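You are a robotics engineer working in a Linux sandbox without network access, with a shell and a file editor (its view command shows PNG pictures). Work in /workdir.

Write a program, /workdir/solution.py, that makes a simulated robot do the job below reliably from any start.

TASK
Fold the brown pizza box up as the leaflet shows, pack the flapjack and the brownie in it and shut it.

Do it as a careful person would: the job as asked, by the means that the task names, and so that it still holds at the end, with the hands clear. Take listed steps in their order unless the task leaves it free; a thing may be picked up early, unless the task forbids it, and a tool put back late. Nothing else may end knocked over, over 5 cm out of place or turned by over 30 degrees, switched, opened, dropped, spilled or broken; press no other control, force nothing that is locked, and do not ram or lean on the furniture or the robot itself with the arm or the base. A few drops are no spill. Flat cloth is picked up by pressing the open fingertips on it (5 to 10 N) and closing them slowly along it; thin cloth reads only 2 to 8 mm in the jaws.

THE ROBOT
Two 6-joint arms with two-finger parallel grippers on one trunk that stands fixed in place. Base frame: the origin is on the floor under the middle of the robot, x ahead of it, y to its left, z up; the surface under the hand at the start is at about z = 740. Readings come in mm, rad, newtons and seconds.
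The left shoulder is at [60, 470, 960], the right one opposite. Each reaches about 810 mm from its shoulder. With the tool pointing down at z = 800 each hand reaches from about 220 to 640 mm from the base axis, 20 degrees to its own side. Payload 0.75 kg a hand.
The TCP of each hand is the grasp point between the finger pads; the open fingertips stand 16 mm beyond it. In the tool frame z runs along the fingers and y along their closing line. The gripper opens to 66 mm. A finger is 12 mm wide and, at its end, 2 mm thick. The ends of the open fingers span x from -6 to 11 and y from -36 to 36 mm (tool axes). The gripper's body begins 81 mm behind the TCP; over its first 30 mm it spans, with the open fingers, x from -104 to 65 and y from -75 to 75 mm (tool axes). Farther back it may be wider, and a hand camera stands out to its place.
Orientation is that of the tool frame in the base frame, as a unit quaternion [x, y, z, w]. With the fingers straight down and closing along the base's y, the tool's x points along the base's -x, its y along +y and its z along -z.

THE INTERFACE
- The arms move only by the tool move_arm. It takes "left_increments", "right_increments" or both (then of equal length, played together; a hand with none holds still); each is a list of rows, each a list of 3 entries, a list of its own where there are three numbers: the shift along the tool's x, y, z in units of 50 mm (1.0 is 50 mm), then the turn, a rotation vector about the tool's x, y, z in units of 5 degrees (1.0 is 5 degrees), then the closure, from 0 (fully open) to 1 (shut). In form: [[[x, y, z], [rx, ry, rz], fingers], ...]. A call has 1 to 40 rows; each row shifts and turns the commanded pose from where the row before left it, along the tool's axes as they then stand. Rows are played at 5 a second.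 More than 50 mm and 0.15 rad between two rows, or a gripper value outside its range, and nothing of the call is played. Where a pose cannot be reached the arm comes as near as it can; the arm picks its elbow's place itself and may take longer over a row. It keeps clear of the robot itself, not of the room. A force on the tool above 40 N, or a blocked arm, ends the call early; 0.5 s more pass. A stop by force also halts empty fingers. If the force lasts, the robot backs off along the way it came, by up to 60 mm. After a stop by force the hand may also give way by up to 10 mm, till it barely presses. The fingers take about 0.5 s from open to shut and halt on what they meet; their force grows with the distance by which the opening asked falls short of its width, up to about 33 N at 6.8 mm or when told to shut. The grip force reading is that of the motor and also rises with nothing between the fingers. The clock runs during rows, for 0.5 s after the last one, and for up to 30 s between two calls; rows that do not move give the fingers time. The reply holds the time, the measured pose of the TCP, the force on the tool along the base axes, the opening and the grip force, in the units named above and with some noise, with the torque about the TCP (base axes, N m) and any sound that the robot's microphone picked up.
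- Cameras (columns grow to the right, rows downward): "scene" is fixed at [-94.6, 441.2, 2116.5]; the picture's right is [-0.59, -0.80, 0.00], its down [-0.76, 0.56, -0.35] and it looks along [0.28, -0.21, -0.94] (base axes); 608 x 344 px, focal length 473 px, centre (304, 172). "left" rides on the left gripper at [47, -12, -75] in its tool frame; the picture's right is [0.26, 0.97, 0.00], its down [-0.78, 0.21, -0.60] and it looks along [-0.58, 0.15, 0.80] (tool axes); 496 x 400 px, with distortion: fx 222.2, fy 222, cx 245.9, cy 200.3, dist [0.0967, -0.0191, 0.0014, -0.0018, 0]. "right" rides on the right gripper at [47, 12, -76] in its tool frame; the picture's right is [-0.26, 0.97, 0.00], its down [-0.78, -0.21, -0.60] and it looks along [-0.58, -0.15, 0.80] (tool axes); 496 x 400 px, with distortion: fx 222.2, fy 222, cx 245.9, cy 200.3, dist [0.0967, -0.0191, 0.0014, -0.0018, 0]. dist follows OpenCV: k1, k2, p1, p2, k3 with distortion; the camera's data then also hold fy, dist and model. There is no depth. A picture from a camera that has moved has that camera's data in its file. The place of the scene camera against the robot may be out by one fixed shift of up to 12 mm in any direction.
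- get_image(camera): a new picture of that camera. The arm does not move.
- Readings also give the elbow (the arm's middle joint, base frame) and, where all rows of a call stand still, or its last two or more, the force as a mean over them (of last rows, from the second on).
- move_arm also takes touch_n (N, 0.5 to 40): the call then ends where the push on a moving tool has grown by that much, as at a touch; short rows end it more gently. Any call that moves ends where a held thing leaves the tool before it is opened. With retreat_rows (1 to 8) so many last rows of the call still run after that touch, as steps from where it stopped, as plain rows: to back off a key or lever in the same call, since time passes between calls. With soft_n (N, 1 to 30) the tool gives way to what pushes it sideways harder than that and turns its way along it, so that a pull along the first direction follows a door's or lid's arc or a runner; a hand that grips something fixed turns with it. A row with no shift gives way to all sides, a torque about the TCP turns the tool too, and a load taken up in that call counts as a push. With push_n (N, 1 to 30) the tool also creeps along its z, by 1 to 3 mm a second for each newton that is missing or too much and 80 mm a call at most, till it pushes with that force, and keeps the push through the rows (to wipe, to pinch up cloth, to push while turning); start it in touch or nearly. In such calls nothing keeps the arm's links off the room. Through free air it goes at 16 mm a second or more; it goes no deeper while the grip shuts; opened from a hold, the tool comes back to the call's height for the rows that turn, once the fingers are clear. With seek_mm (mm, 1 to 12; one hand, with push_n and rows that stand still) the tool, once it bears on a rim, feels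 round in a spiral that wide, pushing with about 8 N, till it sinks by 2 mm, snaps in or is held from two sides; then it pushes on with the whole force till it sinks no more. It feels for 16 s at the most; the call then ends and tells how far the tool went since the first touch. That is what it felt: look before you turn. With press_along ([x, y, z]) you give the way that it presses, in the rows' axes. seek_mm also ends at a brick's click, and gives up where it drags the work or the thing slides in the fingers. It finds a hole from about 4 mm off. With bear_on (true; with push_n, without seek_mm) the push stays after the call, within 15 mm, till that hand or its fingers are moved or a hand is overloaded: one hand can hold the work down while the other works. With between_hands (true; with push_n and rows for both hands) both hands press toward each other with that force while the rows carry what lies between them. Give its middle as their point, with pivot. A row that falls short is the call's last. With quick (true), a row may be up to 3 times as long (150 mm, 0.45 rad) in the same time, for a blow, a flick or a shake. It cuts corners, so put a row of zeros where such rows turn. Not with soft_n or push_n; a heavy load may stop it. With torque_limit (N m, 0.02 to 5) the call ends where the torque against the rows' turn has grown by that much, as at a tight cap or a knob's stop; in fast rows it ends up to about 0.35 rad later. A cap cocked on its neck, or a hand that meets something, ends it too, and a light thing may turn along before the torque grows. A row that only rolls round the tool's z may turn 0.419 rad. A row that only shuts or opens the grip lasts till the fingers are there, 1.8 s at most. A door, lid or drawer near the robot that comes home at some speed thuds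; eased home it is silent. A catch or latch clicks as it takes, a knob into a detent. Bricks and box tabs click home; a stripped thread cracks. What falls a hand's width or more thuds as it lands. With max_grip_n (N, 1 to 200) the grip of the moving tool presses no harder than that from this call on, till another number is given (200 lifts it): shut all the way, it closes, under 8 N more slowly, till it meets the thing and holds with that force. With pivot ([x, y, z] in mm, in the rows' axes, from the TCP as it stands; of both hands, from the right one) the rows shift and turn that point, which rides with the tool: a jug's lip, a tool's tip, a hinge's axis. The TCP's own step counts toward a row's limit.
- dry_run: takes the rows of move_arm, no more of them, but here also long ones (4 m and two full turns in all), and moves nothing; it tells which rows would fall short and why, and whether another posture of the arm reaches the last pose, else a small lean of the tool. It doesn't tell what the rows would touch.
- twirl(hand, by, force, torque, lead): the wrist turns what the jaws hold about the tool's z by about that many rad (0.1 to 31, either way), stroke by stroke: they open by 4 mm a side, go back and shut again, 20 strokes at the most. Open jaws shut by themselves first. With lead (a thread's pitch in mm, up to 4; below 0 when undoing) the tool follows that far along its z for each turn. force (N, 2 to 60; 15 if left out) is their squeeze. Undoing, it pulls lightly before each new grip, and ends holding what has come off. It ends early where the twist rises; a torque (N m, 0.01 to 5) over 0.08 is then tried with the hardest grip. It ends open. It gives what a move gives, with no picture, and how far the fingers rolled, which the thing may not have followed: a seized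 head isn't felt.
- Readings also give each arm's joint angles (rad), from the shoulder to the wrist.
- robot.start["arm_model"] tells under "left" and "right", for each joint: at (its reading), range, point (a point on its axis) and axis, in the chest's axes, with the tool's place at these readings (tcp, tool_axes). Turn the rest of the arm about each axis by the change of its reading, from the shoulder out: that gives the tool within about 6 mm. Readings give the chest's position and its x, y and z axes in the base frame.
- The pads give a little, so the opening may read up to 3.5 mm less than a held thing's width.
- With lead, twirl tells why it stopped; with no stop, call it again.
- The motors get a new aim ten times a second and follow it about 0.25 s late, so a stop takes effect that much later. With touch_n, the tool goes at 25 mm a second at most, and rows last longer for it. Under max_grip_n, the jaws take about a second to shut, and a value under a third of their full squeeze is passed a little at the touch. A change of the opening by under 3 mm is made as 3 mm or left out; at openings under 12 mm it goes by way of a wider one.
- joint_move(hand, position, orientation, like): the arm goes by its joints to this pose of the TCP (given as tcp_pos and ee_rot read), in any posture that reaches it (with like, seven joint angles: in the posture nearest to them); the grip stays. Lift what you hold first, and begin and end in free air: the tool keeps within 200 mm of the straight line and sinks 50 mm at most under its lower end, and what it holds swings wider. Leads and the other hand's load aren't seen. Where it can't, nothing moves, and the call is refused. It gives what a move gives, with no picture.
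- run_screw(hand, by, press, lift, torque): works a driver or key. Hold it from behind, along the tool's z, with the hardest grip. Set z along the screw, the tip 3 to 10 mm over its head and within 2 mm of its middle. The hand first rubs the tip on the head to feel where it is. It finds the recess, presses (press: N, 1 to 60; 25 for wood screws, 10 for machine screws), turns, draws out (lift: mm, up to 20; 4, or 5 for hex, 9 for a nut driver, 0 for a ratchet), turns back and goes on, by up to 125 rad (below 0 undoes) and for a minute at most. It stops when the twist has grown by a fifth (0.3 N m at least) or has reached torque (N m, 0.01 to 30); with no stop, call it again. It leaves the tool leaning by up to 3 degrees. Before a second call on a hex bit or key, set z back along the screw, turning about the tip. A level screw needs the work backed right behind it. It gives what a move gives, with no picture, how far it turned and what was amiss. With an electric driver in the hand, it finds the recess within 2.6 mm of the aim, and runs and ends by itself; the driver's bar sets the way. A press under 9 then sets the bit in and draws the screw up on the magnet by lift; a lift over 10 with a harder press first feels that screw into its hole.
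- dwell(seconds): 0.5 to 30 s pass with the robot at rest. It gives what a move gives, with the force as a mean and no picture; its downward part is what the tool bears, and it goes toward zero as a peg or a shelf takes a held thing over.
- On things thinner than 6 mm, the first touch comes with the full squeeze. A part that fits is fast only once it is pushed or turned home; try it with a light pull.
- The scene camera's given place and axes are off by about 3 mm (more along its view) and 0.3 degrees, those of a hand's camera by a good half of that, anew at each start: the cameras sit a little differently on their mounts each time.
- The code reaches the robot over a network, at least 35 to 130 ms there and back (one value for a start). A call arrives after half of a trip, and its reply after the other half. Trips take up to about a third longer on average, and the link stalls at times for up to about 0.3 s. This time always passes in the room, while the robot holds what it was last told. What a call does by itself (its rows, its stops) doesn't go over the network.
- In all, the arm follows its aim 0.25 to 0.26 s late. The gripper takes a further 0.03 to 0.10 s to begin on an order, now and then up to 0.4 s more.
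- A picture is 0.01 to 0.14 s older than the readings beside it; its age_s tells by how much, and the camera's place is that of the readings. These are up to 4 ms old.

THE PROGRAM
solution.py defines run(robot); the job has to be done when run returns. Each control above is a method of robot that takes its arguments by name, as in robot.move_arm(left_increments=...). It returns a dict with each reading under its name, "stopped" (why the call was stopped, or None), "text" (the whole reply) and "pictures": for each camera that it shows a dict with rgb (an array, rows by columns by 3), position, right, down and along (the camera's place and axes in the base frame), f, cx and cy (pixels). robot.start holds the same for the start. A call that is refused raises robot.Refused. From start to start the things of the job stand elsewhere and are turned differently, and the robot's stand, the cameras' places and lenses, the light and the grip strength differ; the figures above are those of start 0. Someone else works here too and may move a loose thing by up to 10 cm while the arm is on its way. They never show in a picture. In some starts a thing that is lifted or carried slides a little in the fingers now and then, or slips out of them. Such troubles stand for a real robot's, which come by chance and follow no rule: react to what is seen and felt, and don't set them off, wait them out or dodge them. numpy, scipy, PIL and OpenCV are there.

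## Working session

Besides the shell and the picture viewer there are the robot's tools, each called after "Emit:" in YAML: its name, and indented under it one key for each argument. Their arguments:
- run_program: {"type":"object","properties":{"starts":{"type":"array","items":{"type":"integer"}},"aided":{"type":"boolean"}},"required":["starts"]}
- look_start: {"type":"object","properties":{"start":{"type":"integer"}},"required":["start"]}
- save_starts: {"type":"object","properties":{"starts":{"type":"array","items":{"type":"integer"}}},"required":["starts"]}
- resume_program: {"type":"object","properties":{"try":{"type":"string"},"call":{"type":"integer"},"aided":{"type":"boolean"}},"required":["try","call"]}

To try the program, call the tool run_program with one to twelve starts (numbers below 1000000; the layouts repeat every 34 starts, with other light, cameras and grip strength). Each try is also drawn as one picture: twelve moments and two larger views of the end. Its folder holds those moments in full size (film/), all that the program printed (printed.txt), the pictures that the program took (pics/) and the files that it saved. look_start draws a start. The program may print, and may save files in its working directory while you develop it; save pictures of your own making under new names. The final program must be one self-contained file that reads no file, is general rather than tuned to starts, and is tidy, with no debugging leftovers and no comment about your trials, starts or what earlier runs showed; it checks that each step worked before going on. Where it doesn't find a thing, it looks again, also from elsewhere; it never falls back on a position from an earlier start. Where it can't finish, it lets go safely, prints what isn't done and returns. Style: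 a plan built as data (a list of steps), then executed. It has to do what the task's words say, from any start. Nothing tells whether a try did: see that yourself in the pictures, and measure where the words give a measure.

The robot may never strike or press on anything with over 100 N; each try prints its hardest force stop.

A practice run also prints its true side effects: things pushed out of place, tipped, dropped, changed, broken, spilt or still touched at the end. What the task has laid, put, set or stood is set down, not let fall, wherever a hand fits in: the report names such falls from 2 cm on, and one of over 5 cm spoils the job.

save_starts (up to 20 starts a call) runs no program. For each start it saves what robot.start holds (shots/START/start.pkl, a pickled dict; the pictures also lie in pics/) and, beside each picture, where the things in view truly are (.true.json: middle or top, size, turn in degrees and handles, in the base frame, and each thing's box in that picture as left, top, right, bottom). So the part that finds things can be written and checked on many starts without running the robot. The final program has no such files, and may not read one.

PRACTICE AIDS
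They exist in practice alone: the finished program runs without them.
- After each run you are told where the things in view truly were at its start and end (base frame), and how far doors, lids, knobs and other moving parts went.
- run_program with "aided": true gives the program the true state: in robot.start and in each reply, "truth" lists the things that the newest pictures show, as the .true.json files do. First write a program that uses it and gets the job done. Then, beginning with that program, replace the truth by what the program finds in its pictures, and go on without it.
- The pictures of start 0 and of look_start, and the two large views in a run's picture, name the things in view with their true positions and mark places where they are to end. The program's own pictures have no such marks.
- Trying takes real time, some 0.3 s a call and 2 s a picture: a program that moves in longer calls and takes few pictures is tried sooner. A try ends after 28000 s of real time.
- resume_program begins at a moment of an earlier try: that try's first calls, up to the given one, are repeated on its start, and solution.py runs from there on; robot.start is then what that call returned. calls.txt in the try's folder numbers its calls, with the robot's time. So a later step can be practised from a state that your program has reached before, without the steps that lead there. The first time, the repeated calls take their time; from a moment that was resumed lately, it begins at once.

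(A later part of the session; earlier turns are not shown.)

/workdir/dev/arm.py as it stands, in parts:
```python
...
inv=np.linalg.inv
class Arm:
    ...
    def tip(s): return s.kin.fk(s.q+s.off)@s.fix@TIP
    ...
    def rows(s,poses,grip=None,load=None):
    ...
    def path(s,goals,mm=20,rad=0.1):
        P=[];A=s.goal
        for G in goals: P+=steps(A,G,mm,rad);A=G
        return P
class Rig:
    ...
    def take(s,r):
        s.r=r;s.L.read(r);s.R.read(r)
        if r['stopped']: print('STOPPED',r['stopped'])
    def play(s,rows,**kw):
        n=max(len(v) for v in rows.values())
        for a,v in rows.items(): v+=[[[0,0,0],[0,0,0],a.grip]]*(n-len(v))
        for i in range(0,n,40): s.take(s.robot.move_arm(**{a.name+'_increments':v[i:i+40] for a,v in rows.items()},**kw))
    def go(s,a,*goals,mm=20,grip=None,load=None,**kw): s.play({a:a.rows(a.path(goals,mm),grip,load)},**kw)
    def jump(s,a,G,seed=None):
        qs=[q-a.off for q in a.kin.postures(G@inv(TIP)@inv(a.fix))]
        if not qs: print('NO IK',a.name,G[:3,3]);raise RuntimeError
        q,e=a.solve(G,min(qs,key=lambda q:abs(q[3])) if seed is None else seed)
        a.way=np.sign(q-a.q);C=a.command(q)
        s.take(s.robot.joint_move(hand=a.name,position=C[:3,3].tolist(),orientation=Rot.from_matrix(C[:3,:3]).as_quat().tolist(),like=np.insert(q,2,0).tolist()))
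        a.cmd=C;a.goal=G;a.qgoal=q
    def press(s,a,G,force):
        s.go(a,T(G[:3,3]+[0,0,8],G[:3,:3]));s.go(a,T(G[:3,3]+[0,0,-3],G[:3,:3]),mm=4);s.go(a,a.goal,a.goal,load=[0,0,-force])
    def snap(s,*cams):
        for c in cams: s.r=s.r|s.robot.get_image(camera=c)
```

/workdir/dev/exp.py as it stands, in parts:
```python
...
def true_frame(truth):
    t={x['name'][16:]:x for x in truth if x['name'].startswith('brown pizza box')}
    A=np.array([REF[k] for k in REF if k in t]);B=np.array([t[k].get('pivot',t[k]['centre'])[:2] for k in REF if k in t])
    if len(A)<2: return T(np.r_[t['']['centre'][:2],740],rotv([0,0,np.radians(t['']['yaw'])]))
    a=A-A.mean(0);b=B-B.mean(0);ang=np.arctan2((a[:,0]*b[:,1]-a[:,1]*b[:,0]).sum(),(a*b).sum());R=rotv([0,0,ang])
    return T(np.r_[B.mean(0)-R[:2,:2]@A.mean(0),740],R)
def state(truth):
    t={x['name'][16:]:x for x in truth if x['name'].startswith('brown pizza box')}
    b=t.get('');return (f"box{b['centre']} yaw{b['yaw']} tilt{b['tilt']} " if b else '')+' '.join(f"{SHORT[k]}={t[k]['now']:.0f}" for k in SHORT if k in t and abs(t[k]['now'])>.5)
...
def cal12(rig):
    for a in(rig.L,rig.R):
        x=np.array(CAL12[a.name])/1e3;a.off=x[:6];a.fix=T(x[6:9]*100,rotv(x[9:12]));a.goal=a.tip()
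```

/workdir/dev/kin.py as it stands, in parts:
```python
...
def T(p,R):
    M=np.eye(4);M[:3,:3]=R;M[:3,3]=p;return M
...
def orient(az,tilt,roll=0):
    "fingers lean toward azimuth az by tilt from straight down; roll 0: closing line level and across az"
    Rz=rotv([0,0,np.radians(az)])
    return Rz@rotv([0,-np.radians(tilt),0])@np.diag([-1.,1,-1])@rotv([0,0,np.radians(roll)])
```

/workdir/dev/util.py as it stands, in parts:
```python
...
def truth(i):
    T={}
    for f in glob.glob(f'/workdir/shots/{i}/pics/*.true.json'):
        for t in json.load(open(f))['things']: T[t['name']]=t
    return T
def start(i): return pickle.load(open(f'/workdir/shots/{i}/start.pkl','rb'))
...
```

```bash
cd /workdir; cat $(ls -d runs/* | tail -1)/log.txt
```

```text
L [106.9 100.7   5. ] F [-4.1  7.6 22.3] , 741.0] yaw1.0 tilt0  
== 0 8 12 8
down [-150.5  -37.6   -0.5] F [-0.4 -3.6  1.8] , 741.0] yaw1.0 tilt0  
push17 [-141.6  -40.4   -0.8] F [-11.4  -5.1   1.5] , 741.0] yaw1.0 tilt0  
th6 [-136.5  -43.     2.4] F [-9.1 -2.8 -2.7] 1.0] yaw2.0 tilt0 LS=3 
th12 [-136.1  -43.2    4.6] F [-8.5 -1.2 -3.5] 1.0] yaw2.0 tilt0 LS=5 
off [-159.7  -39.2   14.3] F [ 0.8  3.6 -0.8] , 741.0] yaw3.0 tilt0  
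== 0 8 12 2
down [-149.4  -39.1    0.4] F [-1.3 -3.   1.2] , 741.0] yaw3.0 tilt0  
push16 [-142.6  -39.3   -0.5] F [-10.8  -6.3   1.9] , 741.0] yaw3.0 tilt0  
th6 [-141.1  -40.8    1.2] F [-8.2 -1.9 -2.2] 1.0] yaw3.0 tilt0 LS=2 
th12 [-140.1  -41.6    5.2] F [-8.9 -1.6 -2.8] 1.0] yaw4.0 tilt0 LS=6 
off [-157.9  -39.7   13. ] F [ 1.1  3.3 -1.4] , 741.0] yaw4.0 tilt0  
== 0 1 12 4
down [-150.8  -37.9    0.8] F [-2.3 -3.8  3.1] , 741.0] yaw4.0 tilt0  
push14 [-142.8  -37.2    0.8] F [-10.8  -5.9   4.3] , 741.0] yaw4.0 tilt0  
th6 [-142.5  -37.4    3.1] F [-9.4 -0.4 -2.4] 1.0] yaw4.0 tilt0 LS=2 
th12 [-109.8  -48.6   12.8] F [ 0.2  0.8 -1.6] 1.0] yaw4.0 tilt0 LS=1 
off [-160.9  -40.    14.4] F [ 1.6  4.1 -1.4] 1.0] yaw4.0 tilt0 LS=1 
== 75 35 12 4
down [-151.   -38.8    1. ] F [-0.7 -2.1  2.6] 1.0] yaw4.0 tilt0 LS=1 
push12 [-143.1  -36.7    0.7] F [-11.2  -7.2   4.9] 1.0] yaw4.0 tilt0 LS=1 
th6 [-142.3  -38.2    2.8] F [-7.6 -0.3 -2.8] 1.0] yaw4.0 tilt0 LS=3 
th12 [-141.9  -38.2    6.7] F [-6.8  0.  -2.9] aw5.0 tilt0 LS=7 rfe=1 
off [-160.7  -40.    13. ] F [ 0.9  1.5 -2.2] .0] yaw5.0 tilt0 rfe=1 
== 75 35 7 4
down [-151.5  -38.3    0.7] F [-1.1 -1.8  2.5] .0] yaw5.0 tilt0 rfe=1 
push7 [-143.7  -36.7    0.6] F [-6.7 -0.6  1.8] .0] yaw5.0 tilt0 rfe=1 
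th6 [-143.4  -36.5    2.3] F [-5.4  0.4 -2.7] aw5.0 tilt0 LS=2 rfe=1 
th12 [-143.1  -37.4    7.2] F [-3.4  1.2 -3.4] aw5.0 tilt0 LS=6 rfe=1 
off [-159.2  -38.6   12. ] F [ 1.1  2.6 -1.8] .0] yaw5.0 tilt0 rfe=1 
== 50 45 12 4
down [-171.   -36.9    1.5] F [ -5.3 -11.5  17.7] .0] yaw5.0 tilt0 rfe=1 
push26 [-145.1  -37.1    1.5] F [-6.5 -0.3  5. ] .0] yaw5.0 tilt0 rfe=1 
th6 [-140.3  -44.7    1.7] F [-4.2  2.6 -1.8] .0] yaw7.0 tilt0 rfe=1 
th12 [-138.9  -50.6    2. ] F [-4.   3.7 -2. ] .0] yaw8.0 tilt0 rfe=1 
off [-172.4  -44.5    7.8] F [ 1.3  1.9 -1.9] .0] yaw8.0 tilt0 rfe=1 
== 50 45 7 4
down [-149.6  -43.5    1.6] F [ -6.2 -13.2  19.3] .0] yaw8.0 tilt0 rfe=1 
push-2 [-144.1  -39.     1.4] F [-10.  -12.9  23.1] .0] yaw8.0 tilt0 rfe=1 
th6 [-145.6  -41.8    1.4] F [0.4 4.1 0.9] .0] yaw8.0 tilt0 rfe=1 
th12 [-144.7  -46.6    1.7] F [ 1.   2.3 -1.4] .0] yaw8.0 tilt0 rfe=1 
off [-161.8  -44.8    7.6] F [ 1.2  2.  -2. ] .0] yaw8.0 tilt0 rfe=1 
== 88 35 10 4
down [-133.9  -43.3    6.4] F [-5.8 -8.8 19. ] .0] yaw8.0 tilt0 rfe=1 
push24 [-101.7  -50.7    4.7] F [-4.5  0.1  6.8] .0] yaw8.0 tilt0 rfe=1 
th6 [-35.6 -79.3   3.9] F [-0.9 -0.6  0.6] .0] yaw9.0 tilt0 rfe=1 
th12 [-33.6 -78.2   5.5] F [ 1.   0.1 -0.4] .0] yaw9.0 tilt0 rfe=1 
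off [-148.3  -47.6    8.5] F [ 0.5  1.  -1.7] .0] yaw8.0 tilt0 rfe=1 
```

```bash
cd /workdir && wc -l dev/*.py && cat dev/kin.py dev/arm.py dev/exp.py
```

```text
   58 dev/arm.py
    9 dev/base.py
   15 dev/exp.py
   55 dev/flatfit.py
   60 dev/kin.py
   17 dev/mont.py
   20 dev/util.py
  234 total
import numpy as np
from scipy.spatial.transform import Rotation as Rot
np.set_printoptions(precision=2,suppress=True,linewidth=200)
def rotv(v):
    v=np.asarray(v,float); a=np.linalg.norm(v)
    if a<1e-12: return np.eye(3)
    x,y,z=v/a; K=np.array([[0,-z,y],[z,0,-x],[-y,x,0]])
    return np.eye(3)+np.sin(a)*K+(1-np.cos(a))*K@K
def logr(R): return Rot.from_matrix(R).as_rotvec()
def T(p,R):
    M=np.eye(4);M[:3,:3]=R;M[:3,3]=p;return M
USE=[0,1,3,4,5,6]
class Kin:
    def __init__(s,m,chest):
        s.at=np.array(m['at'])[USE]; s.rng=np.array(m['range'])[USE]
        s.pt=np.array(m['point'])[USE]+chest; s.ax=np.array(m['axis'])[USE]; s.ax/=np.linalg.norm(s.ax,axis=1)[:,None]
        s.T0=T(np.array(m['tcp'])+chest,Rot.from_matrix(np.array(m['tool_axes']).T).as_matrix())
    def chain(s,q):
        M=np.eye(4);pts=[];axs=[]
        for j in range(6):
            pts.append(M[:3,:3]@s.pt[j]+M[:3,3]);axs.append(M[:3,:3]@s.ax[j])
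            R=rotv(s.ax[j]*(q[j]-s.at[j])); M=M@T(s.pt[j]-R@s.pt[j],R)
        return M@s.T0,np.array(pts),np.array(axs)
    def fk(s,q): return s.chain(q)[0]
    def jac(s,q):
        M,p,a=s.chain(q); return M,np.vstack([np.cross(a,M[:3,3]-p).T,a.T])
    def ik(s,G,q):
        q=np.array(q,float);W=np.array([1,1,1,200,200,200.])
        for i in range(60):
            M,J=s.jac(q); e=np.r_[G[:3,3]-M[:3,3],logr(G[:3,:3]@M[:3,:3].T)]*W
            if np.linalg.norm(e)<0.01: break
            J=J*W[:,None]; d=np.linalg.solve(J.T@J+25*np.eye(6),J.T@e); d*=min(1,0.4/np.abs(d).max())
            q=np.clip(q+d,s.rng[:,0],s.rng[:,1])
        return q,np.linalg.norm(e)
    def postures(s,G):
        """Both elbow-up joint solutions (wrist bent either way) for the tool pose G."""
        side=-s.ax[0,2]; w=G[:3,3]-199.8*G[:3,2]-s.pt[1]
        r=np.hypot(w[0],w[1]); d=np.hypot(r,w[2])
        if not 120<d<604: return []
        rise=np.arctan2(w[2],r); up=rise+np.arccos((305.9**2+d*d-300**2)/(2*305.9*d)); fore=rise-np.arccos((300**2+d*d-305.9**2)/(600*d))
        q1=1.375-up; q=np.array([-side*np.arctan2(w[1],w[0]),q1,np.pi/2-fore-q1,0,0,0])
        M,p,a=s.chain(q); z=a[3]; y=a[4]; F=np.array([np.cross(y,z),y,z]).T
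        e=Rot.from_matrix(F.T@G[:3,:3]@M[:3,:3].T@F).as_euler('ZYZ'); out=[]
        for e in (e,np.array([e[0]+np.pi,-e[1],e[2]+np.pi])):
            q[3:]=(e*[1,1,np.sign(a[5]@z)]+np.pi)%(2*np.pi)-np.pi
            if (q>s.rng[:,0]).all() and (q<s.rng[:,1]).all(): out.append(q.copy())
        return out
def pose(r,h): return T(r[h+'_tcp_pos'],Rot.from_quat(r[h+'_ee_rot']).as_matrix())
def joints(r,h): return np.array(r[h+'_joint angles'])[USE]
def row(A,B,g):
    D=np.linalg.inv(A)@B; return [(D[:3,3]/50).tolist(),(np.degrees(logr(D[:3,:3]))/5).tolist(),float(g)]
def interp(A,B,n):
    rv=logr(A[:3,:3].T@B[:3,:3])
    return [T(A[:3,3]+(B[:3,3]-A[:3,3])*k/n,A[:3,:3]@rotv(rv*k/n)) for k in range(1,n+1)]
def steps(A,B,mm=30,rad=0.12):
    return interp(A,B,max(1,int(np.ceil(max(np.linalg.norm(B[:3,3]-A[:3,3])/mm,np.linalg.norm(logr(A[:3,:3].T@B[:3,:3]))/rad)))))
def orient(az,tilt,roll=0):
    "fingers lean toward azimuth az by tilt from straight down; roll 0: closing line level and across az"
    Rz=rotv([0,0,np.radians(az)])
    return Rz@rotv([0,-np.radians(tilt),0])@np.diag([-1.,1,-1])@rotv([0,0,np.radians(roll)])
SAG=np.array([0,-2.6,-3.0,-6,-3,0])*1e-3
PLAY=np.array([4.2,0.7,2.5,3.4,3.0,6.0])*1e-3
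PLAY_LOAD=np.array([0,1.6,2.2,0,0,0])*1e-3
GIVE=np.array([7,4,5,11,9.5,30])*1e-3
TIP=T([5,0,16],np.eye(3))
inv=np.linalg.inv
class Arm:
    def __init__(s,robot,name):
        s.robot=robot;s.name=name;s.kin=Kin(robot.start['arm_model'][name],np.array([0,0,960.]))
        s.off=np.zeros(6);s.fix=np.eye(4);s.grip=0.;s.cmd=None;s.way=np.zeros(6);s.read(robot.start);s.goal=s.tip();s.qgoal=s.q;s.trim=np.zeros(6);s.load=np.zeros(3)
    def read(s,r):
        s.M=pose(r,s.name);s.q,_=s.kin.ik(s.M,joints(r,s.name));s.force=np.array(r[s.name+'_wrist_force']);s.width=r[s.name+'_grip_width']
    def tip(s): return s.kin.fk(s.q+s.off)@s.fix@TIP
    def weight(s,q):
        M,p,a=s.kin.chain(q);ms=[(p[1]+p[2])/2,(p[2]+p[4])/2,M[:3,3]-M[:3,2]*120]
        return np.array([sum(np.cross(c-p[j],[0,0,-9.8*m])@a[j] for c,m,f in zip(ms,(.8,.8,.9),(1,3,5)) if f>=j)/1e3 for j in range(6)])
    def solve(s,G,q):
        q,e=s.kin.ik(G@inv(TIP)@inv(s.fix),q+s.off); return q-s.off,e
    def command(s,q):
        g=s.weight(q);M,J=s.kin.jac(q);tau=(J[:3].T@s.load+J[3:].T@np.cross(M[:3,:3]@TIP[:3,3],s.load))/1e3
        return s.kin.fk(q+SAG*g+GIVE*tau+s.way*(PLAY+PLAY_LOAD*np.abs(g))+s.trim)
    def rows(s,poses,grip=None,load=None):
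        out=[];l0=s.load;l1=l0 if load is None else np.array(load,float)
        if grip is not None: s.grip=grip
        for k,G in enumerate(poses):
            s.load=l0+(l1-l0)*(k+1)/len(poses)
            q,e=s.solve(G,s.qgoal)
            if e>1: print('UNREACHABLE',s.name,G[:3,3],round(e,1))
            s.way=np.clip(s.way+(q-s.qgoal)/0.002,-1,1);s.qgoal=q;s.goal=G
            C=s.command(q)
            for P in steps(s.cmd,C,48,0.145): out.append(row(s.cmd,P,s.grip));s.cmd=P
        return out
    def path(s,goals,mm=20,rad=0.1):
        P=[];A=s.goal
        for G in goals: P+=steps(A,G,mm,rad);A=G
        return P
class Rig:
    def __init__(s,robot):
        s.robot=robot;s.L=Arm(robot,'left');s.R=Arm(robot,'right');s.r=robot.start
    def take(s,r):
        s.r=r;s.L.read(r);s.R.read(r)
        if r['stopped']: print('STOPPED',r['stopped'])
    def play(s,rows,**kw):
        n=max(len(v) for v in rows.values())
        for a,v in rows.items(): v+=[[[0,0,0],[0,0,0],a.grip]]*(n-len(v))
        for i in range(0,n,40): s.take(s.robot.move_arm(**{a.name+'_increments':v[i:i+40] for a,v in rows.items()},**kw))
    def go(s,a,*goals,mm=20,grip=None,load=None,**kw): s.play({a:a.rows(a.path(goals,mm),grip,load)},**kw)
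    def jump(s,a,G,seed=None):
        qs=[q-a.off for q in a.kin.postures(G@inv(TIP)@inv(a.fix))]
        if not qs: print('NO IK',a.name,G[:3,3]);raise RuntimeError
        q,e=a.solve(G,min(qs,key=lambda q:abs(q[3])) if seed is None else seed)
        a.way=np.sign(q-a.q);C=a.command(q)
        s.take(s.robot.joint_move(hand=a.name,position=C[:3,3].tolist(),orientation=Rot.from_matrix(C[:3,:3]).as_quat().tolist(),like=np.insert(q,2,0).tolist()))
        a.cmd=C;a.goal=G;a.qgoal=q
    def press(s,a,G,force):
        s.go(a,T(G[:3,3]+[0,0,8],G[:3,:3]));s.go(a,T(G[:3,3]+[0,0,-3],G[:3,:3]),mm=4);s.go(a,a.goal,a.goal,load=[0,0,-force])
    def snap(s,*cams):
        for c in cams: s.r=s.r|s.robot.get_image(camera=c)
REF={'':(0,0),'right side':(86.5,0),'left side':(-86.5,0),'back wall':(0,91.5),'front wall':(0,-91.5)}
SHORT={'right side':'RS','left side':'LS','back wall':'BW','front wall':'FW','inner wall':'IW','wall top':'WT','lid':'LID','right back ear':'rbe','left back ear':'lbe','right front ear':'rfe','left front ear':'lfe','lid flap':'FL','right lid wing':'rw','left lid wing':'lw'}
def true_frame(truth):
    t={x['name'][16:]:x for x in truth if x['name'].startswith('brown pizza box')}
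    A=np.array([REF[k] for k in REF if k in t]);B=np.array([t[k].get('pivot',t[k]['centre'])[:2] for k in REF if k in t])
    if len(A)<2: return T(np.r_[t['']['centre'][:2],740],rotv([0,0,np.radians(t['']['yaw'])]))
    a=A-A.mean(0);b=B-B.mean(0);ang=np.arctan2((a[:,0]*b[:,1]-a[:,1]*b[:,0]).sum(),(a*b).sum());R=rotv([0,0,ang])
    return T(np.r_[B.mean(0)-R[:2,:2]@A.mean(0),740],R)
def state(truth):
    t={x['name'][16:]:x for x in truth if x['name'].startswith('brown pizza box')}
    b=t.get('');return (f"box{b['centre']} yaw{b['yaw']} tilt{b['tilt']} " if b else '')+' '.join(f"{SHORT[k]}={t[k]['now']:.0f}" for k in SHORT if k in t and abs(t[k]['now'])>.5)
CAL12={'left':[-27,21,-30,24,72,5,15,1,-71,7,1,-5],'right':[-14,5,1,13,21,13,-5,15,-9,-1,-1,13]}
def cal12(rig):
    for a in(rig.L,rig.R):
        x=np.array(CAL12[a.name])/1e3;a.off=x[:6];a.fix=T(x[6:9]*100,rotv(x[9:12]));a.goal=a.tip()
```

```bash
cd /workdir && cat /tmp/e.py; cat dev/flatfit.py dev/util.py dev/mont.py; ls runs
```

```text
def aim(az,tilt,push):
    "fingers toward az by tilt; tool +y as near to the push azimuth as can be"
    d=orient(az,tilt)[:,2];n=np.array([np.cos(np.radians(push)),np.sin(np.radians(push)),0]);h=np.cross([0,0,1],n)
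    y=np.cross(h,d);y*=np.sign(y@n)/np.linalg.norm(y);return np.array([np.cross(y,d),y,d]).T
def run(robot):
    g=Rig(robot);L,R=g.L,g.R;cal12(g)
    B=true_frame(robot.start['truth'])
    def P(u,v,z,az,tilt,roll=0,y=0): return B@T([u,v,z],orient(az,tilt,roll))@T([0,-y,0],np.eye(3))
    log=open('log.txt','w');pt=np.zeros(3)
    def at(a): return (inv(B)@a.tip()@T(pt,np.eye(3)))[:3,3]
    def show(tag,a): print(tag,at(a).round(1),'F',a.force,state(g.r['truth'])[-22:],g.r['stopped'] or '',file=log,flush=True)
    g.jump(R,P(30,-260,200,60,20))
    g.jump(L,P(20,60,60,-70,40));g.go(L,P(20,60,20,-70,40),grip=1)
    g.press(L,P(20,60,6,-70,40),6)
    g.go(L,P(110,110,4,-70,40),mm=8,load=[3,2,-5]);g.go(L,L.tip(),load=[0,0,0]);g.go(L,T(L.goal[:3,3]-[0,0,3],L.goal[:3,:3]),load=[-3,0,-16]);show('L',L)
    g.snap('scene');v=-40;first=True
    for az,tilt,f,n in((0,8,12,8),(0,8,12,2),(0,1,12,4),(75,35,12,4),(75,35,7,4),(50,45,12,4),(50,45,7,4),(88,35,10,4)):
        B=true_frame(g.r['truth']);O=aim(az,tilt,0);pt=np.array([0 if az==0 else -5*np.sign(O[2,0]),-34,0]);print('==',az,tilt,f,n,file=log)
        def A(th,r,dz=0): t=np.radians(th);return B@T([-86.5-r*np.cos(t),v,r*np.sin(t)+dz],O)@T(-pt,np.eye(3))
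        def ld(th,f): t=np.radians(th);return B[:3,:3]@[f*np.cos(t),0,-f*np.sin(t)]
        if first: g.jump(R,A(0,70,60));first=False
        g.go(R,A(0,70,25));g.go(R,A(0,66,4),mm=12);g.go(R,A(0,66,0));show('down',R)
        g.go(R,A(0,57,0),mm=3);F=f
        for k in range(3):
            g.go(R,R.goal,R.goal,load=ld(0,F)+[0,0,-1]);e=f+R.force[0]
            if abs(e)<1.5: break
            F+=e
        show(f'push{F:.0f}',R)
        if n==8 or az==50: g.snap('right')
        r0=-86.5-at(R)[0]
        for a,b in((0,6),(6,12)):
            g.play({R:sum([R.rows([A(th,r0)],load=ld(th,F)) for th in np.linspace(a,b,n//2+1)[1:]],[])});show(f'th{b}',R)
        g.go(R,A(12,75),load=[0,0,0]);show('off',R)
from util import *
from kin import *
from scipy.ndimage import map_coordinates as mc
half=[(0,-211.5),(34,-211.5),(35,-214.5),(63,-214.5),(64,-211.5),(83,-211.5),(83,-148.5),(88,-148.5),(88,-147.5),(134,-147.5),(142.5,-130),(142.5,-88.5),(144,-88.5),(144,88.5),(142.5,88.5),(142.5,130),(134,147.5),(88,147.5),(82,149),(82,155),(92,157),(104,164),(116,178),(125,192),(132,208),(132,298),(82,316),(82,322),(77,322),(67,372),(0,372)]
outline=np.array(half+[(-x,y) for x,y in half[-2:0:-1]])
def samples(poly,step=5):
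    P=[];N=[]
    for a,b in zip(poly,np.roll(poly,-1,0)):
        L=np.linalg.norm(b-a)
        if L<9: continue
        t=(b-a)/L
        for s in np.linspace(3,L-3,max(2,int(L/step))): P.append(a+t*s);N.append([t[1],-t[0]])
    return np.array(P),np.array(N)
def camT(p): return T(p['position'],Rot.from_matrix(np.array([p['right'],p['down'],p['along']]).T).as_matrix())
def pr(p,C,X):
    d=(X-C[:3,3])@C[:3,:3]; z=np.maximum(d[...,2],1);x=d[...,0]/z;y=d[...,1]/z
    if 'dist' in p:
        k1,k2,p1,p2,k3=p['dist'];r2=np.minimum(x*x+y*y,3);q=1+k1*r2+k2*r2*r2
        x,y=x*q+2*p1*x*y+p2*(r2+2*x*x),y*q+p1*(r2+2*y*y)+2*p2*x*y
    return np.stack([x*p['f']+p['cx'],y*p.get('fy',p['f'])+p['cy']],-1)
def chroma(p):
    im=p['rgb'].astype(np.float32); s=im.sum(2)
    return cv2.GaussianBlur((im[...,0]-im[...,2])/(s+30),(0,0),0.8),cv2.GaussianBlur(s/3,(0,0),0.8)
def fit(p,C,outline=outline,ranges=(30,30,20,12,8,5,3,3,3)):
    ch,br=chroma(p);H,W=ch.shape
    P,N=samples(outline)
    for rg in ranges:
        vis=((C[:2,3]-P)*N).sum(1)>0
        X=np.c_[P,np.where(vis,0.,3.)];X2=X+np.c_[N,0*N[:,0]]; Xt=X+np.c_[-N[:,1],N[:,0],0*N[:,0]]
        u=pr(p,C,X);t=pr(p,C,Xt)-u;n=np.c_[t[:,1],-t[:,0]];n/=np.linalg.norm(n,axis=1)[:,None]+1e-9;n*=np.sign(((pr(p,C,X2)-u)*n).sum(1))[:,None]
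        s=np.arange(-rg-3,rg+3.01,0.5);U=u[:,None]+n[:,None]*s[None,:,None]
        c=mc(ch,[U[...,1],U[...,0]],order=1,cval=np.nan);b=mc(br,[U[...,1],U[...,0]],order=1,cval=np.nan)
        g=c[:,4:-8]-c[:,8:-4]; big=c[:,:-12]-c[:,12:]
        g=np.where((big>0.07)&(b[:,12:]>55)&(b[:,:-12]>55),g,0);g=np.nan_to_num(g)
        k=g.argmax(1);i=np.arange(len(k));ok=(g[i,k]>0.03)&(k>0)&(k<g.shape[1]-1)
        k=np.clip(k,1,g.shape[1]-2);den=g[i,k-1]-2*g[i,k]+g[i,k+1];d=s[6:-6][k]+0.25*np.clip((g[i,k-1]-g[i,k+1])/np.minimum(den,-1e-9),-2,2)
        if ok.sum()<15: return C,0,9,None
        tgt=(u+n*d[:,None])[ok];n=n[ok];X=X[ok]
        for it in range(4):
            def res(x): return ((pr(p,C@T(x[:3],rotv(x[3:])),X)-tgt)*n).sum(1)
            r=res(np.zeros(6));h=np.array([.1]*3+[1e-3]*3);J=np.array([(res(e*h)-r)/h[j] for j,e in enumerate(np.eye(6))]).T
            w=1/(1+(r/max(0.5,rg/5))**2);A=J.T@(J*w[:,None]);x=-np.linalg.solve(A+np.diag([1/8**2]*3+[1/.08**2]*3)*(max(1,rg/3)**2),J.T@(w*r));C=C@T(x[:3],rotv(x[3:]))
    return C,int((np.abs(r)<1).sum()),float(np.sqrt(np.median(r*r))),A*0.15/0.3**2
def draw(p,C,outline=outline):
    im=p['rgb'][:,:,::-1].copy();P,N=samples(outline,3)
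    for u in pr(p,C,np.c_[P,P[:,0]*0+3]):
        if 0<=u[0]<im.shape[1]-1 and 0<=u[1]<im.shape[0]-1: im[int(u[1]+.5),int(u[0]+.5)]=(0,0,255)
    return im
def true_box(truth):
    "box frame from the true places of its parts"
    t={x['name'][16:]:x for x in truth if x['name'].startswith('brown pizza box')}
    ref={'':(0,0),'right side':(86.5,0),'left side':(-86.5,0),'back wall':(0,91.5),'front wall':(0,-91.5),'inner wall':(0,-155.4),'wall top':(0,-148.6),'lid':(0,148.6),'right back ear':(115.6,88.2),'left back ear':(-115.6,88.2),'right front ear':(115.6,-88.2),'left front ear':(-115.6,-88.2),'lid flap':(0,322)}
    A=np.array([ref[k] for k in ref if k in t]);B=np.array([t[k].get('pivot',t[k]['centre'])[:2] for k in ref if k in t])
    a=A-A.mean(0);b=B-B.mean(0);ang=np.arctan2((a[:,0]*b[:,1]-a[:,1]*b[:,0]).sum(),(a*b).sum());R=rotv([0,0,ang])
    return T(np.r_[B.mean(0)-R[:2,:2]@A.mean(0),740],R)
import json,glob,pickle,numpy as np,cv2
def truth(i):
    T={}
    for f in glob.glob(f'/workdir/shots/{i}/pics/*.true.json'):
        for t in json.load(open(f))['things']: T[t['name']]=t
    return T
def start(i): return pickle.load(open(f'/workdir/shots/{i}/start.pkl','rb'))
def loadpic(f):
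    p=json.load(open(f[:-4]+'.json')); p={k:(np.array(v) if isinstance(v,list) else v) for k,v in p.items()}
    p['rgb']=cv2.imread(f)[:,:,::-1].copy(); return p
def proj(p,X):
    d=np.asarray(X,float)-p['position']
    x=d@p['right'];y=d@p['down'];z=d@p['along']
    x=x/z;y=y/z
    if 'dist' in p:
        k1,k2,p1,p2,k3=p['dist'];r2=x*x+y*y;q=1+k1*r2+k2*r2*r2
        x,y=x*q+2*p1*x*y+p2*(r2+2*x*x),y*q+p1*(r2+2*y*y)+2*p2*x*y
    return np.stack([x*p['f']+p['cx'],y*p.get('fy',p['f'])+p['cy']],-1)
def boxpose(i):
    T=truth(i);b=T['brown pizza box'];return np.array(b['centre'][:2]),np.radians(b['yaw'])
import sys,numpy as np,cv2
# usage: mont.py out cols scale [r] files...
out=sys.argv[1];cols=int(sys.argv[2]);sc=float(sys.argv[3]);fs=sys.argv[4:]
rot=False
if fs[0]=='r': rot=True;fs=fs[1:]
ims=[]
for f in fs:
    im=cv2.imread(f)
    if rot and 'scene' not in f: im=im[::-1,::-1]
    im=cv2.resize(im,None,fx=sc,fy=sc,interpolation=cv2.INTER_CUBIC if sc>1 else cv2.INTER_AREA)
    cv2.putText(im,f.split('/')[-1][:-4],(3,14),0,0.5,(0,255,255),1)
    ims.append(im)
H=max(i.shape[0] for i in ims);W=max(i.shape[1] for i in ims)
rows=(len(ims)+cols-1)//cols
M=np.zeros((rows*H,cols*W,3),np.uint8)
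for k,im in enumerate(ims): M[k//cols*H:k//cols*H+im.shape[0],k%cols*W:k%cols*W+im.shape[1]]=im
cv2.imwrite(out,M)
003_start0
004_start12
005_start12
005_start20
006_start12
007_start12
008_start12
009_start12
010_start12
011_start12
012_start12
```

View /workdir/start0/pics/000_scene.png

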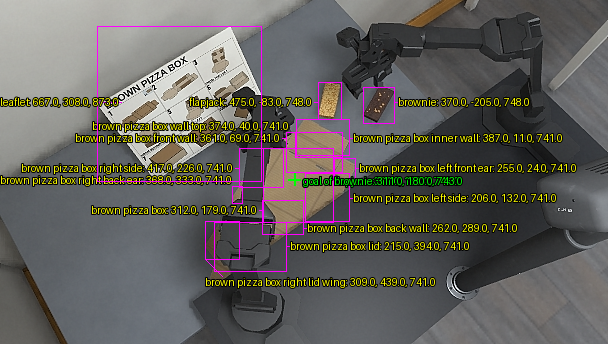

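```bash
cd /workdir && ls runs/012_start12 runs/012_start12/film runs/012_start12/pics; cat runs/012_start12/log.txt; python3 -c "
import sys;sys.path.insert(0,'dev')
from util import *
for k,v in truth(12).items(): print(v)
"
```

```text
runs/012_start12:
calls.txt
film
film.png
log.txt
pics
printed.txt
solution.py

runs/012_start12/film:
00_0s.png
01_12s.png
02_13s.png
03_25s.png
04_36s.png
05_41s.png
06_52s.png
07_58s.png
08_69s.png
09_80s.png
10_85s.png
11_95s.png

runs/012_start12/pics:
000_left.json
000_left.png
000_right.json
000_right.png
000_scene.json
000_scene.png
012_scene.json
012_scene.png
022_right.json
022_right.png
076_right.json
076_right.png
088_right.json
088_right.png
L [106.9 100.7   5. ] F [-4.1  7.6 22.3] , 741.0] yaw1.0 tilt0  
== 0 8 12 8
down [-150.5  -37.6   -0.5] F [-0.4 -3.6  1.8] , 741.0] yaw1.0 tilt0  
push17 [-141.6  -40.4   -0.8] F [-11.4  -5.1   1.5] , 741.0] yaw1.0 tilt0  
th6 [-136.5  -43.     2.4] F [-9.1 -2.8 -2.7] 1.0] yaw2.0 tilt0 LS=3 
th12 [-136.1  -43.2    4.6] F [-8.5 -1.2 -3.5] 1.0] yaw2.0 tilt0 LS=5 
off [-159.7  -39.2   14.3] F [ 0.8  3.6 -0.8] , 741.0] yaw3.0 tilt0  
== 0 8 12 2
down [-149.4  -39.1    0.4] F [-1.3 -3.   1.2] , 741.0] yaw3.0 tilt0  
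push16 [-142.6  -39.3   -0.5] F [-10.8  -6.3   1.9] , 741.0] yaw3.0 tilt0  
th6 [-141.1  -40.8    1.2] F [-8.2 -1.9 -2.2] 1.0] yaw3.0 tilt0 LS=2 
th12 [-140.1  -41.6    5.2] F [-8.9 -1.6 -2.8] 1.0] yaw4.0 tilt0 LS=6 
off [-157.9  -39.7   13. ] F [ 1.1  3.3 -1.4] , 741.0] yaw4.0 tilt0  
== 0 1 12 4
down [-150.8  -37.9    0.8] F [-2.3 -3.8  3.1] , 741.0] yaw4.0 tilt0  
push14 [-142.8  -37.2    0.8] F [-10.8  -5.9   4.3] , 741.0] yaw4.0 tilt0  
th6 [-142.5  -37.4    3.1] F [-9.4 -0.4 -2.4] 1.0] yaw4.0 tilt0 LS=2 
th12 [-109.8  -48.6   12.8] F [ 0.2  0.8 -1.6] 1.0] yaw4.0 tilt0 LS=1 
off [-160.9  -40.    14.4] F [ 1.6  4.1 -1.4] 1.0] yaw4.0 tilt0 LS=1 
== 75 35 12 4
down [-151.   -38.8    1. ] F [-0.7 -2.1  2.6] 1.0] yaw4.0 tilt0 LS=1 
push12 [-143.1  -36.7    0.7] F [-11.2  -7.2   4.9] 1.0] yaw4.0 tilt0 LS=1 
th6 [-142.3  -38.2    2.8] F [-7.6 -0.3 -2.8] 1.0] yaw4.0 tilt0 LS=3 
th12 [-141.9  -38.2    6.7] F [-6.8  0.  -2.9] aw5.0 tilt0 LS=7 rfe=1 
off [-160.7  -40.    13. ] F [ 0.9  1.5 -2.2] .0] yaw5.0 tilt0 rfe=1 
== 75 35 7 4
down [-151.5  -38.3    0.7] F [-1.1 -1.8  2.5] .0] yaw5.0 tilt0 rfe=1 
push7 [-143.7  -36.7    0.6] F [-6.7 -0.6  1.8] .0] yaw5.0 tilt0 rfe=1 
th6 [-143.4  -36.5    2.3] F [-5.4  0.4 -2.7] aw5.0 tilt0 LS=2 rfe=1 
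th12 [-143.1  -37.4    7.2] F [-3.4  1.2 -3.4] aw5.0 tilt0 LS=6 rfe=1 
off [-159.2  -38.6   12. ] F [ 1.1  2.6 -1.8] .0] yaw5.0 tilt0 rfe=1 
== 50 45 12 4
down [-171.   -36.9    1.5] F [ -5.3 -11.5  17.7] .0] yaw5.0 tilt0 rfe=1 
push26 [-145.1  -37.1    1.5] F [-6.5 -0.3  5. ] .0] yaw5.0 tilt0 rfe=1 
th6 [-140.3  -44.7    1.7] F [-4.2  2.6 -1.8] .0] yaw7.0 tilt0 rfe=1 
th12 [-138.9  -50.6    2. ] F [-4.   3.7 -2. ] .0] yaw8.0 tilt0 rfe=1 
off [-172.4  -44.5    7.8] F [ 1.3  1.9 -1.9] .0] yaw8.0 tilt0 rfe=1 
== 50 45 7 4
down [-149.6  -43.5    1.6] F [ -6.2 -13.2  19.3] .0] yaw8.0 tilt0 rfe=1 
push-2 [-144.1  -39.     1.4] F [-10.  -12.9  23.1] .0] yaw8.0 tilt0 rfe=1 
th6 [-145.6  -41.8    1.4] F [0.4 4.1 0.9] .0] yaw8.0 tilt0 rfe=1 
th12 [-144.7  -46.6    1.7] F [ 1.   2.3 -1.4] .0] yaw8.0 tilt0 rfe=1 
off [-161.8  -44.8    7.6] F [ 1.2  2.  -2. ] .0] yaw8.0 tilt0 rfe=1 
== 88 35 10 4
down [-133.9  -43.3    6.4] F [-5.8 -8.8 19. ] .0] yaw8.0 tilt0 rfe=1 
push24 [-101.7  -50.7    4.7] F [-4.5  0.1  6.8] .0] yaw8.0 tilt0 rfe=1 
th6 [-35.6 -79.3   3.9] F [-0.9 -0.6  0.6] .0] yaw9.0 tilt0 rfe=1 
th12 [-33.6 -78.2   5.5] F [ 1.   0.1 -0.4] .0] yaw9.0 tilt0 rfe=1 
off [-148.3  -47.6    8.5] F [ 0.5  1.  -1.7] .0] yaw8.0 tilt0 rfe=1 
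{'name': 'brown pizza box', 'centre': [330.0, 9.0, 741.0], 'size': [173.0, 183.0, 3.0], 'yaw': 0.0, 'tilt': 0, 'foot_top_z': [740.0, 743.0], 'box': [101, -5, 298, 149]}
{'name': 'flapjack', 'centre': [257.0, -355.0, 748.0], 'size': [52.0, 125.0, 16.0], 'yaw': -143.0, 'tilt': 0, 'foot_top_z': [740.0, 756.0]}
{'name': 'brown pizza box inside', 'top': [330.0, 11.0, 743.0], 'size': [146.0, 146.0], 'yaw': 0.0}
{'name': 'brownie', 'centre': [443.0, -264.0, 748.0], 'size': [52.0, 125.0, 16.0], 'yaw': -76.0, 'tilt': 0, 'foot_top_z': [740.0, 756.0]}
{'name': 'brown pizza box back wall', 'centre': [329.0, 129.0, 741.0], 'moves': 'turns', 'axis': [1.0, 0.0, 0.0], 'pivot': [329.0, 101.0, 741.0], 'now': -0.0, 'shut_open': [90.0, 0.0], 'box': [251, -2, 353, 159]}
{'name': 'brown pizza box right side', 'centre': [445.0, 10.0, 741.0], 'moves': 'turns', 'axis': [0.0, -1.0, 0.0], 'pivot': [416.0, 9.0, 741.0], 'now': -0.0, 'shut_open': [90.0, 0.0], 'box': [112, 113, 250, 183]}
{'name': 'brown pizza box right back ear', 'centre': [444.0, 127.0, 741.0], 'handles': [[440.0, 150.0, 741.0]], 'moves': 'turns', 'axis': [1.0, 0.0, 0.0], 'pivot': [445.0, 98.0, 741.0], 'now': 0.0, 'shut_open': [90.0, 0.0], 'box': [240, 151, 287, 187]}
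{'name': 'brown pizza box left side', 'centre': [214.0, 9.0, 741.0], 'moves': 'turns', 'axis': [0.0, 1.0, 0.0], 'pivot': [243.0, 9.0, 741.0], 'now': 0.0, 'shut_open': [90.0, 0.0]}
{'name': 'brown pizza box left back ear', 'centre': [214.0, 126.0, 741.0], 'handles': [[225.0, 149.0, 741.0]], 'moves': 'turns', 'axis': [1.0, 0.0, 0.0], 'pivot': [214.0, 97.0, 741.0], 'now': 0.0, 'shut_open': [90.0, 0.0], 'box': [343, -2, 355, 3]}
{'name': 'brown pizza box front wall', 'centre': [330.0, -111.0, 741.0], 'moves': 'turns', 'axis': [-1.0, 0.0, 0.0], 'pivot': [330.0, -82.0, 741.0], 'now': -0.0, 'shut_open': [90.0, 0.0], 'box': [33, -8, 110, 112]}
{'name': 'brown pizza box lid', 'centre': [329.0, 244.0, 741.0], 'moves': 'turns', 'axis': [1.0, 0.0, 0.0], 'pivot': [329.0, 158.0, 741.0], 'now': 0.0, 'shut_open': [90.0, 0.0], 'box': [289, 5, 481, 181]}
{'name': 'brown pizza box right front ear', 'centre': [445.0, -108.0, 741.0], 'handles': [[441.0, -131.0, 741.0]], 'moves': 'turns', 'axis': [-1.0, 0.0, 0.0], 'pivot': [446.0, -79.0, 741.0], 'now': -0.0, 'shut_open': [90.0, 0.0], 'box': [53, 98, 114, 138]}
{'name': 'brown pizza box wall top', 'centre': [330.0, -143.0, 741.0], 'moves': 'turns', 'axis': [-1.0, 0.0, 0.0], 'pivot': [330.0, -139.0, 741.0], 'now': -0.0, 'shut_open': [90.0, 0.0], 'box': [25, -9, 52, 93]}
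{'name': 'brown pizza box right lid wing', 'centre': [433.0, 248.0, 741.0], 'handles': [[452.0, 262.0, 741.0]], 'moves': 'turns', 'axis': [0.0, -1.0, 0.0], 'pivot': [411.0, 245.0, 741.0], 'now': 0.0, 'shut_open': [90.0, 0.0], 'box': [291, 156, 384, 193]}
{'name': 'brown pizza box left front ear', 'centre': [215.0, -109.0, 741.0], 'handles': [[226.0, -131.0, 741.0]], 'moves': 'turns', 'axis': [-1.0, 0.0, 0.0], 'pivot': [214.0, -80.0, 741.0], 'now': -0.0, 'shut_open': [90.0, 0.0]}
{'name': 'brown pizza box left lid wing', 'centre': [224.0, 248.0, 741.0], 'handles': [[206.0, 261.0, 741.0]], 'moves': 'turns', 'axis': [0.0, 1.0, 0.0], 'pivot': [247.0, 244.0, 741.0], 'now': 0.0, 'shut_open': [90.0, 0.0], 'box': [353, -9, 500, 64]}
```

```bash
cd /workdir && cat >> dev/exp.py <<'EOF'
def aim(az,tilt,push):
    "fingers toward az by tilt; tool +y as near to the push azimuth as can be"
    d=orient(az,tilt)[:,2];n=np.array([np.cos(np.radians(push)),np.sin(np.radians(push)),0]);h=np.cross([0,0,1],n)
    y=np.cross(h,d);y*=np.sign(y@n)/np.linalg.norm(y);return np.array([np.cross(y,d),y,d]).T
def ang(truth,name):
    return next((x['now'] for x in truth if x['name']=='brown pizza box '+name),None)
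EOF
cat > /tmp/e.py <<'EOF'
def run(robot):
    g=Rig(robot);L,R=g.L,g.R;cal12(g)
    B=true_frame(robot.start['truth'])
    def P(u,v,z,az,tilt,roll=0,y=0): return B@T([u,v,z],orient(az,tilt,roll))@T([0,-y,0],np.eye(3))
    log=open('log.txt','w');pt=np.zeros(3)
    def at(a): return (inv(B)@a.tip()@T(pt,np.eye(3)))[:3,3]
    def show(tag,a): print(tag,at(a).round(1),'F',a.force,state(g.r['truth'])[24:],g.r['stopped'] or '',file=log,flush=True)
    g.jump(R,P(30,-260,200,60,20))
    g.jump(L,P(20,60,60,-70,40));g.go(L,P(20,60,20,-70,40),grip=1)
    g.press(L,P(20,60,6,-70,40),6)
    g.go(L,P(90,110,4,-70,40),mm=8,load=[3,2,-5]);g.go(L,L.tip(),load=[0,0,0]);g.go(L,T(L.goal[:3,3]-[0,0,3],L.goal[:3,:3]),load=[-3,0,-16]);show('L',L)
    g.snap('scene');v=-40;first=True
    O=aim(75,35,0);pt=np.array([-5*np.sign(O[2,0]),-34,0])
    def A(th,r,dz=0): t=np.radians(th);return B@T([-86.5-r*np.cos(t),v,r*np.sin(t)+dz],O)@T(-pt,np.eye(3))
    def Q(u,z): return B@T([u,v,z],O)@T(-pt,np.eye(3))
    def ld(th,f): t=np.radians(th);return B[:3,:3]@[f*np.cos(t),0,-f*np.sin(t)]
    f=10
    for top in (20,32,44,56):
        B=true_frame(g.r['truth']);print('==',top,file=log)
        if ang(g.r['truth'],'left side')>8: break
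        if first: g.jump(R,A(0,70,60));first=False
        g.go(R,A(0,75,25));g.go(R,A(0,66,4),mm=12);g.go(R,A(0,66,0));show('down',R)
        g.go(R,A(0,57,0),mm=3);F=f
        for k in range(3):
            g.go(R,R.goal,R.goal,load=ld(0,F)+[0,0,-1]);e=f+R.force[0]
            if abs(e)<1.5: break
            F+=e
        show(f'push{F:.0f}',R)
        r0=-86.5-at(R)[0]
        for a in range(0,top,12):
            b=min(top,a+12)
            g.play({R:sum([R.rows([A(th,r0)],load=ld(th,F)) for th in np.linspace(a,b,4)[1:]],[])});show(f'th{b}',R)
        g.snap('right','scene')
        g.go(R,A(top,75),load=[0,0,0]);show('off',R)
    B=true_frame(g.r['truth'])
    g.go(R,Q(-160,R.goal[2,3]-740),Q(-160,2));show('down',R)
    for th in (45,70,90,105,120,135):
        t0=ang(g.r['truth'],'left side');print('== fold',th,file=log)
        g.go(R,A(max(2,t0-12),64));g.go(R,A(max(2,t0-12),45));g.go(R,*[A(t,45) for t in np.arange(max(2,t0-12),th+1,8)],A(th,45),mm=8);show('at',R)
        g.snap('right','scene')
        g.go(R,*[A(t,45) for t in np.arange(th,max(2,th-50),-10)]);show('back',R)
    g.take(robot.dwell(seconds=20));show('20s',R)
EOF
cat dev/kin.py dev/arm.py dev/exp.py /tmp/e.py > solution.py
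```

```text
(no output)
```

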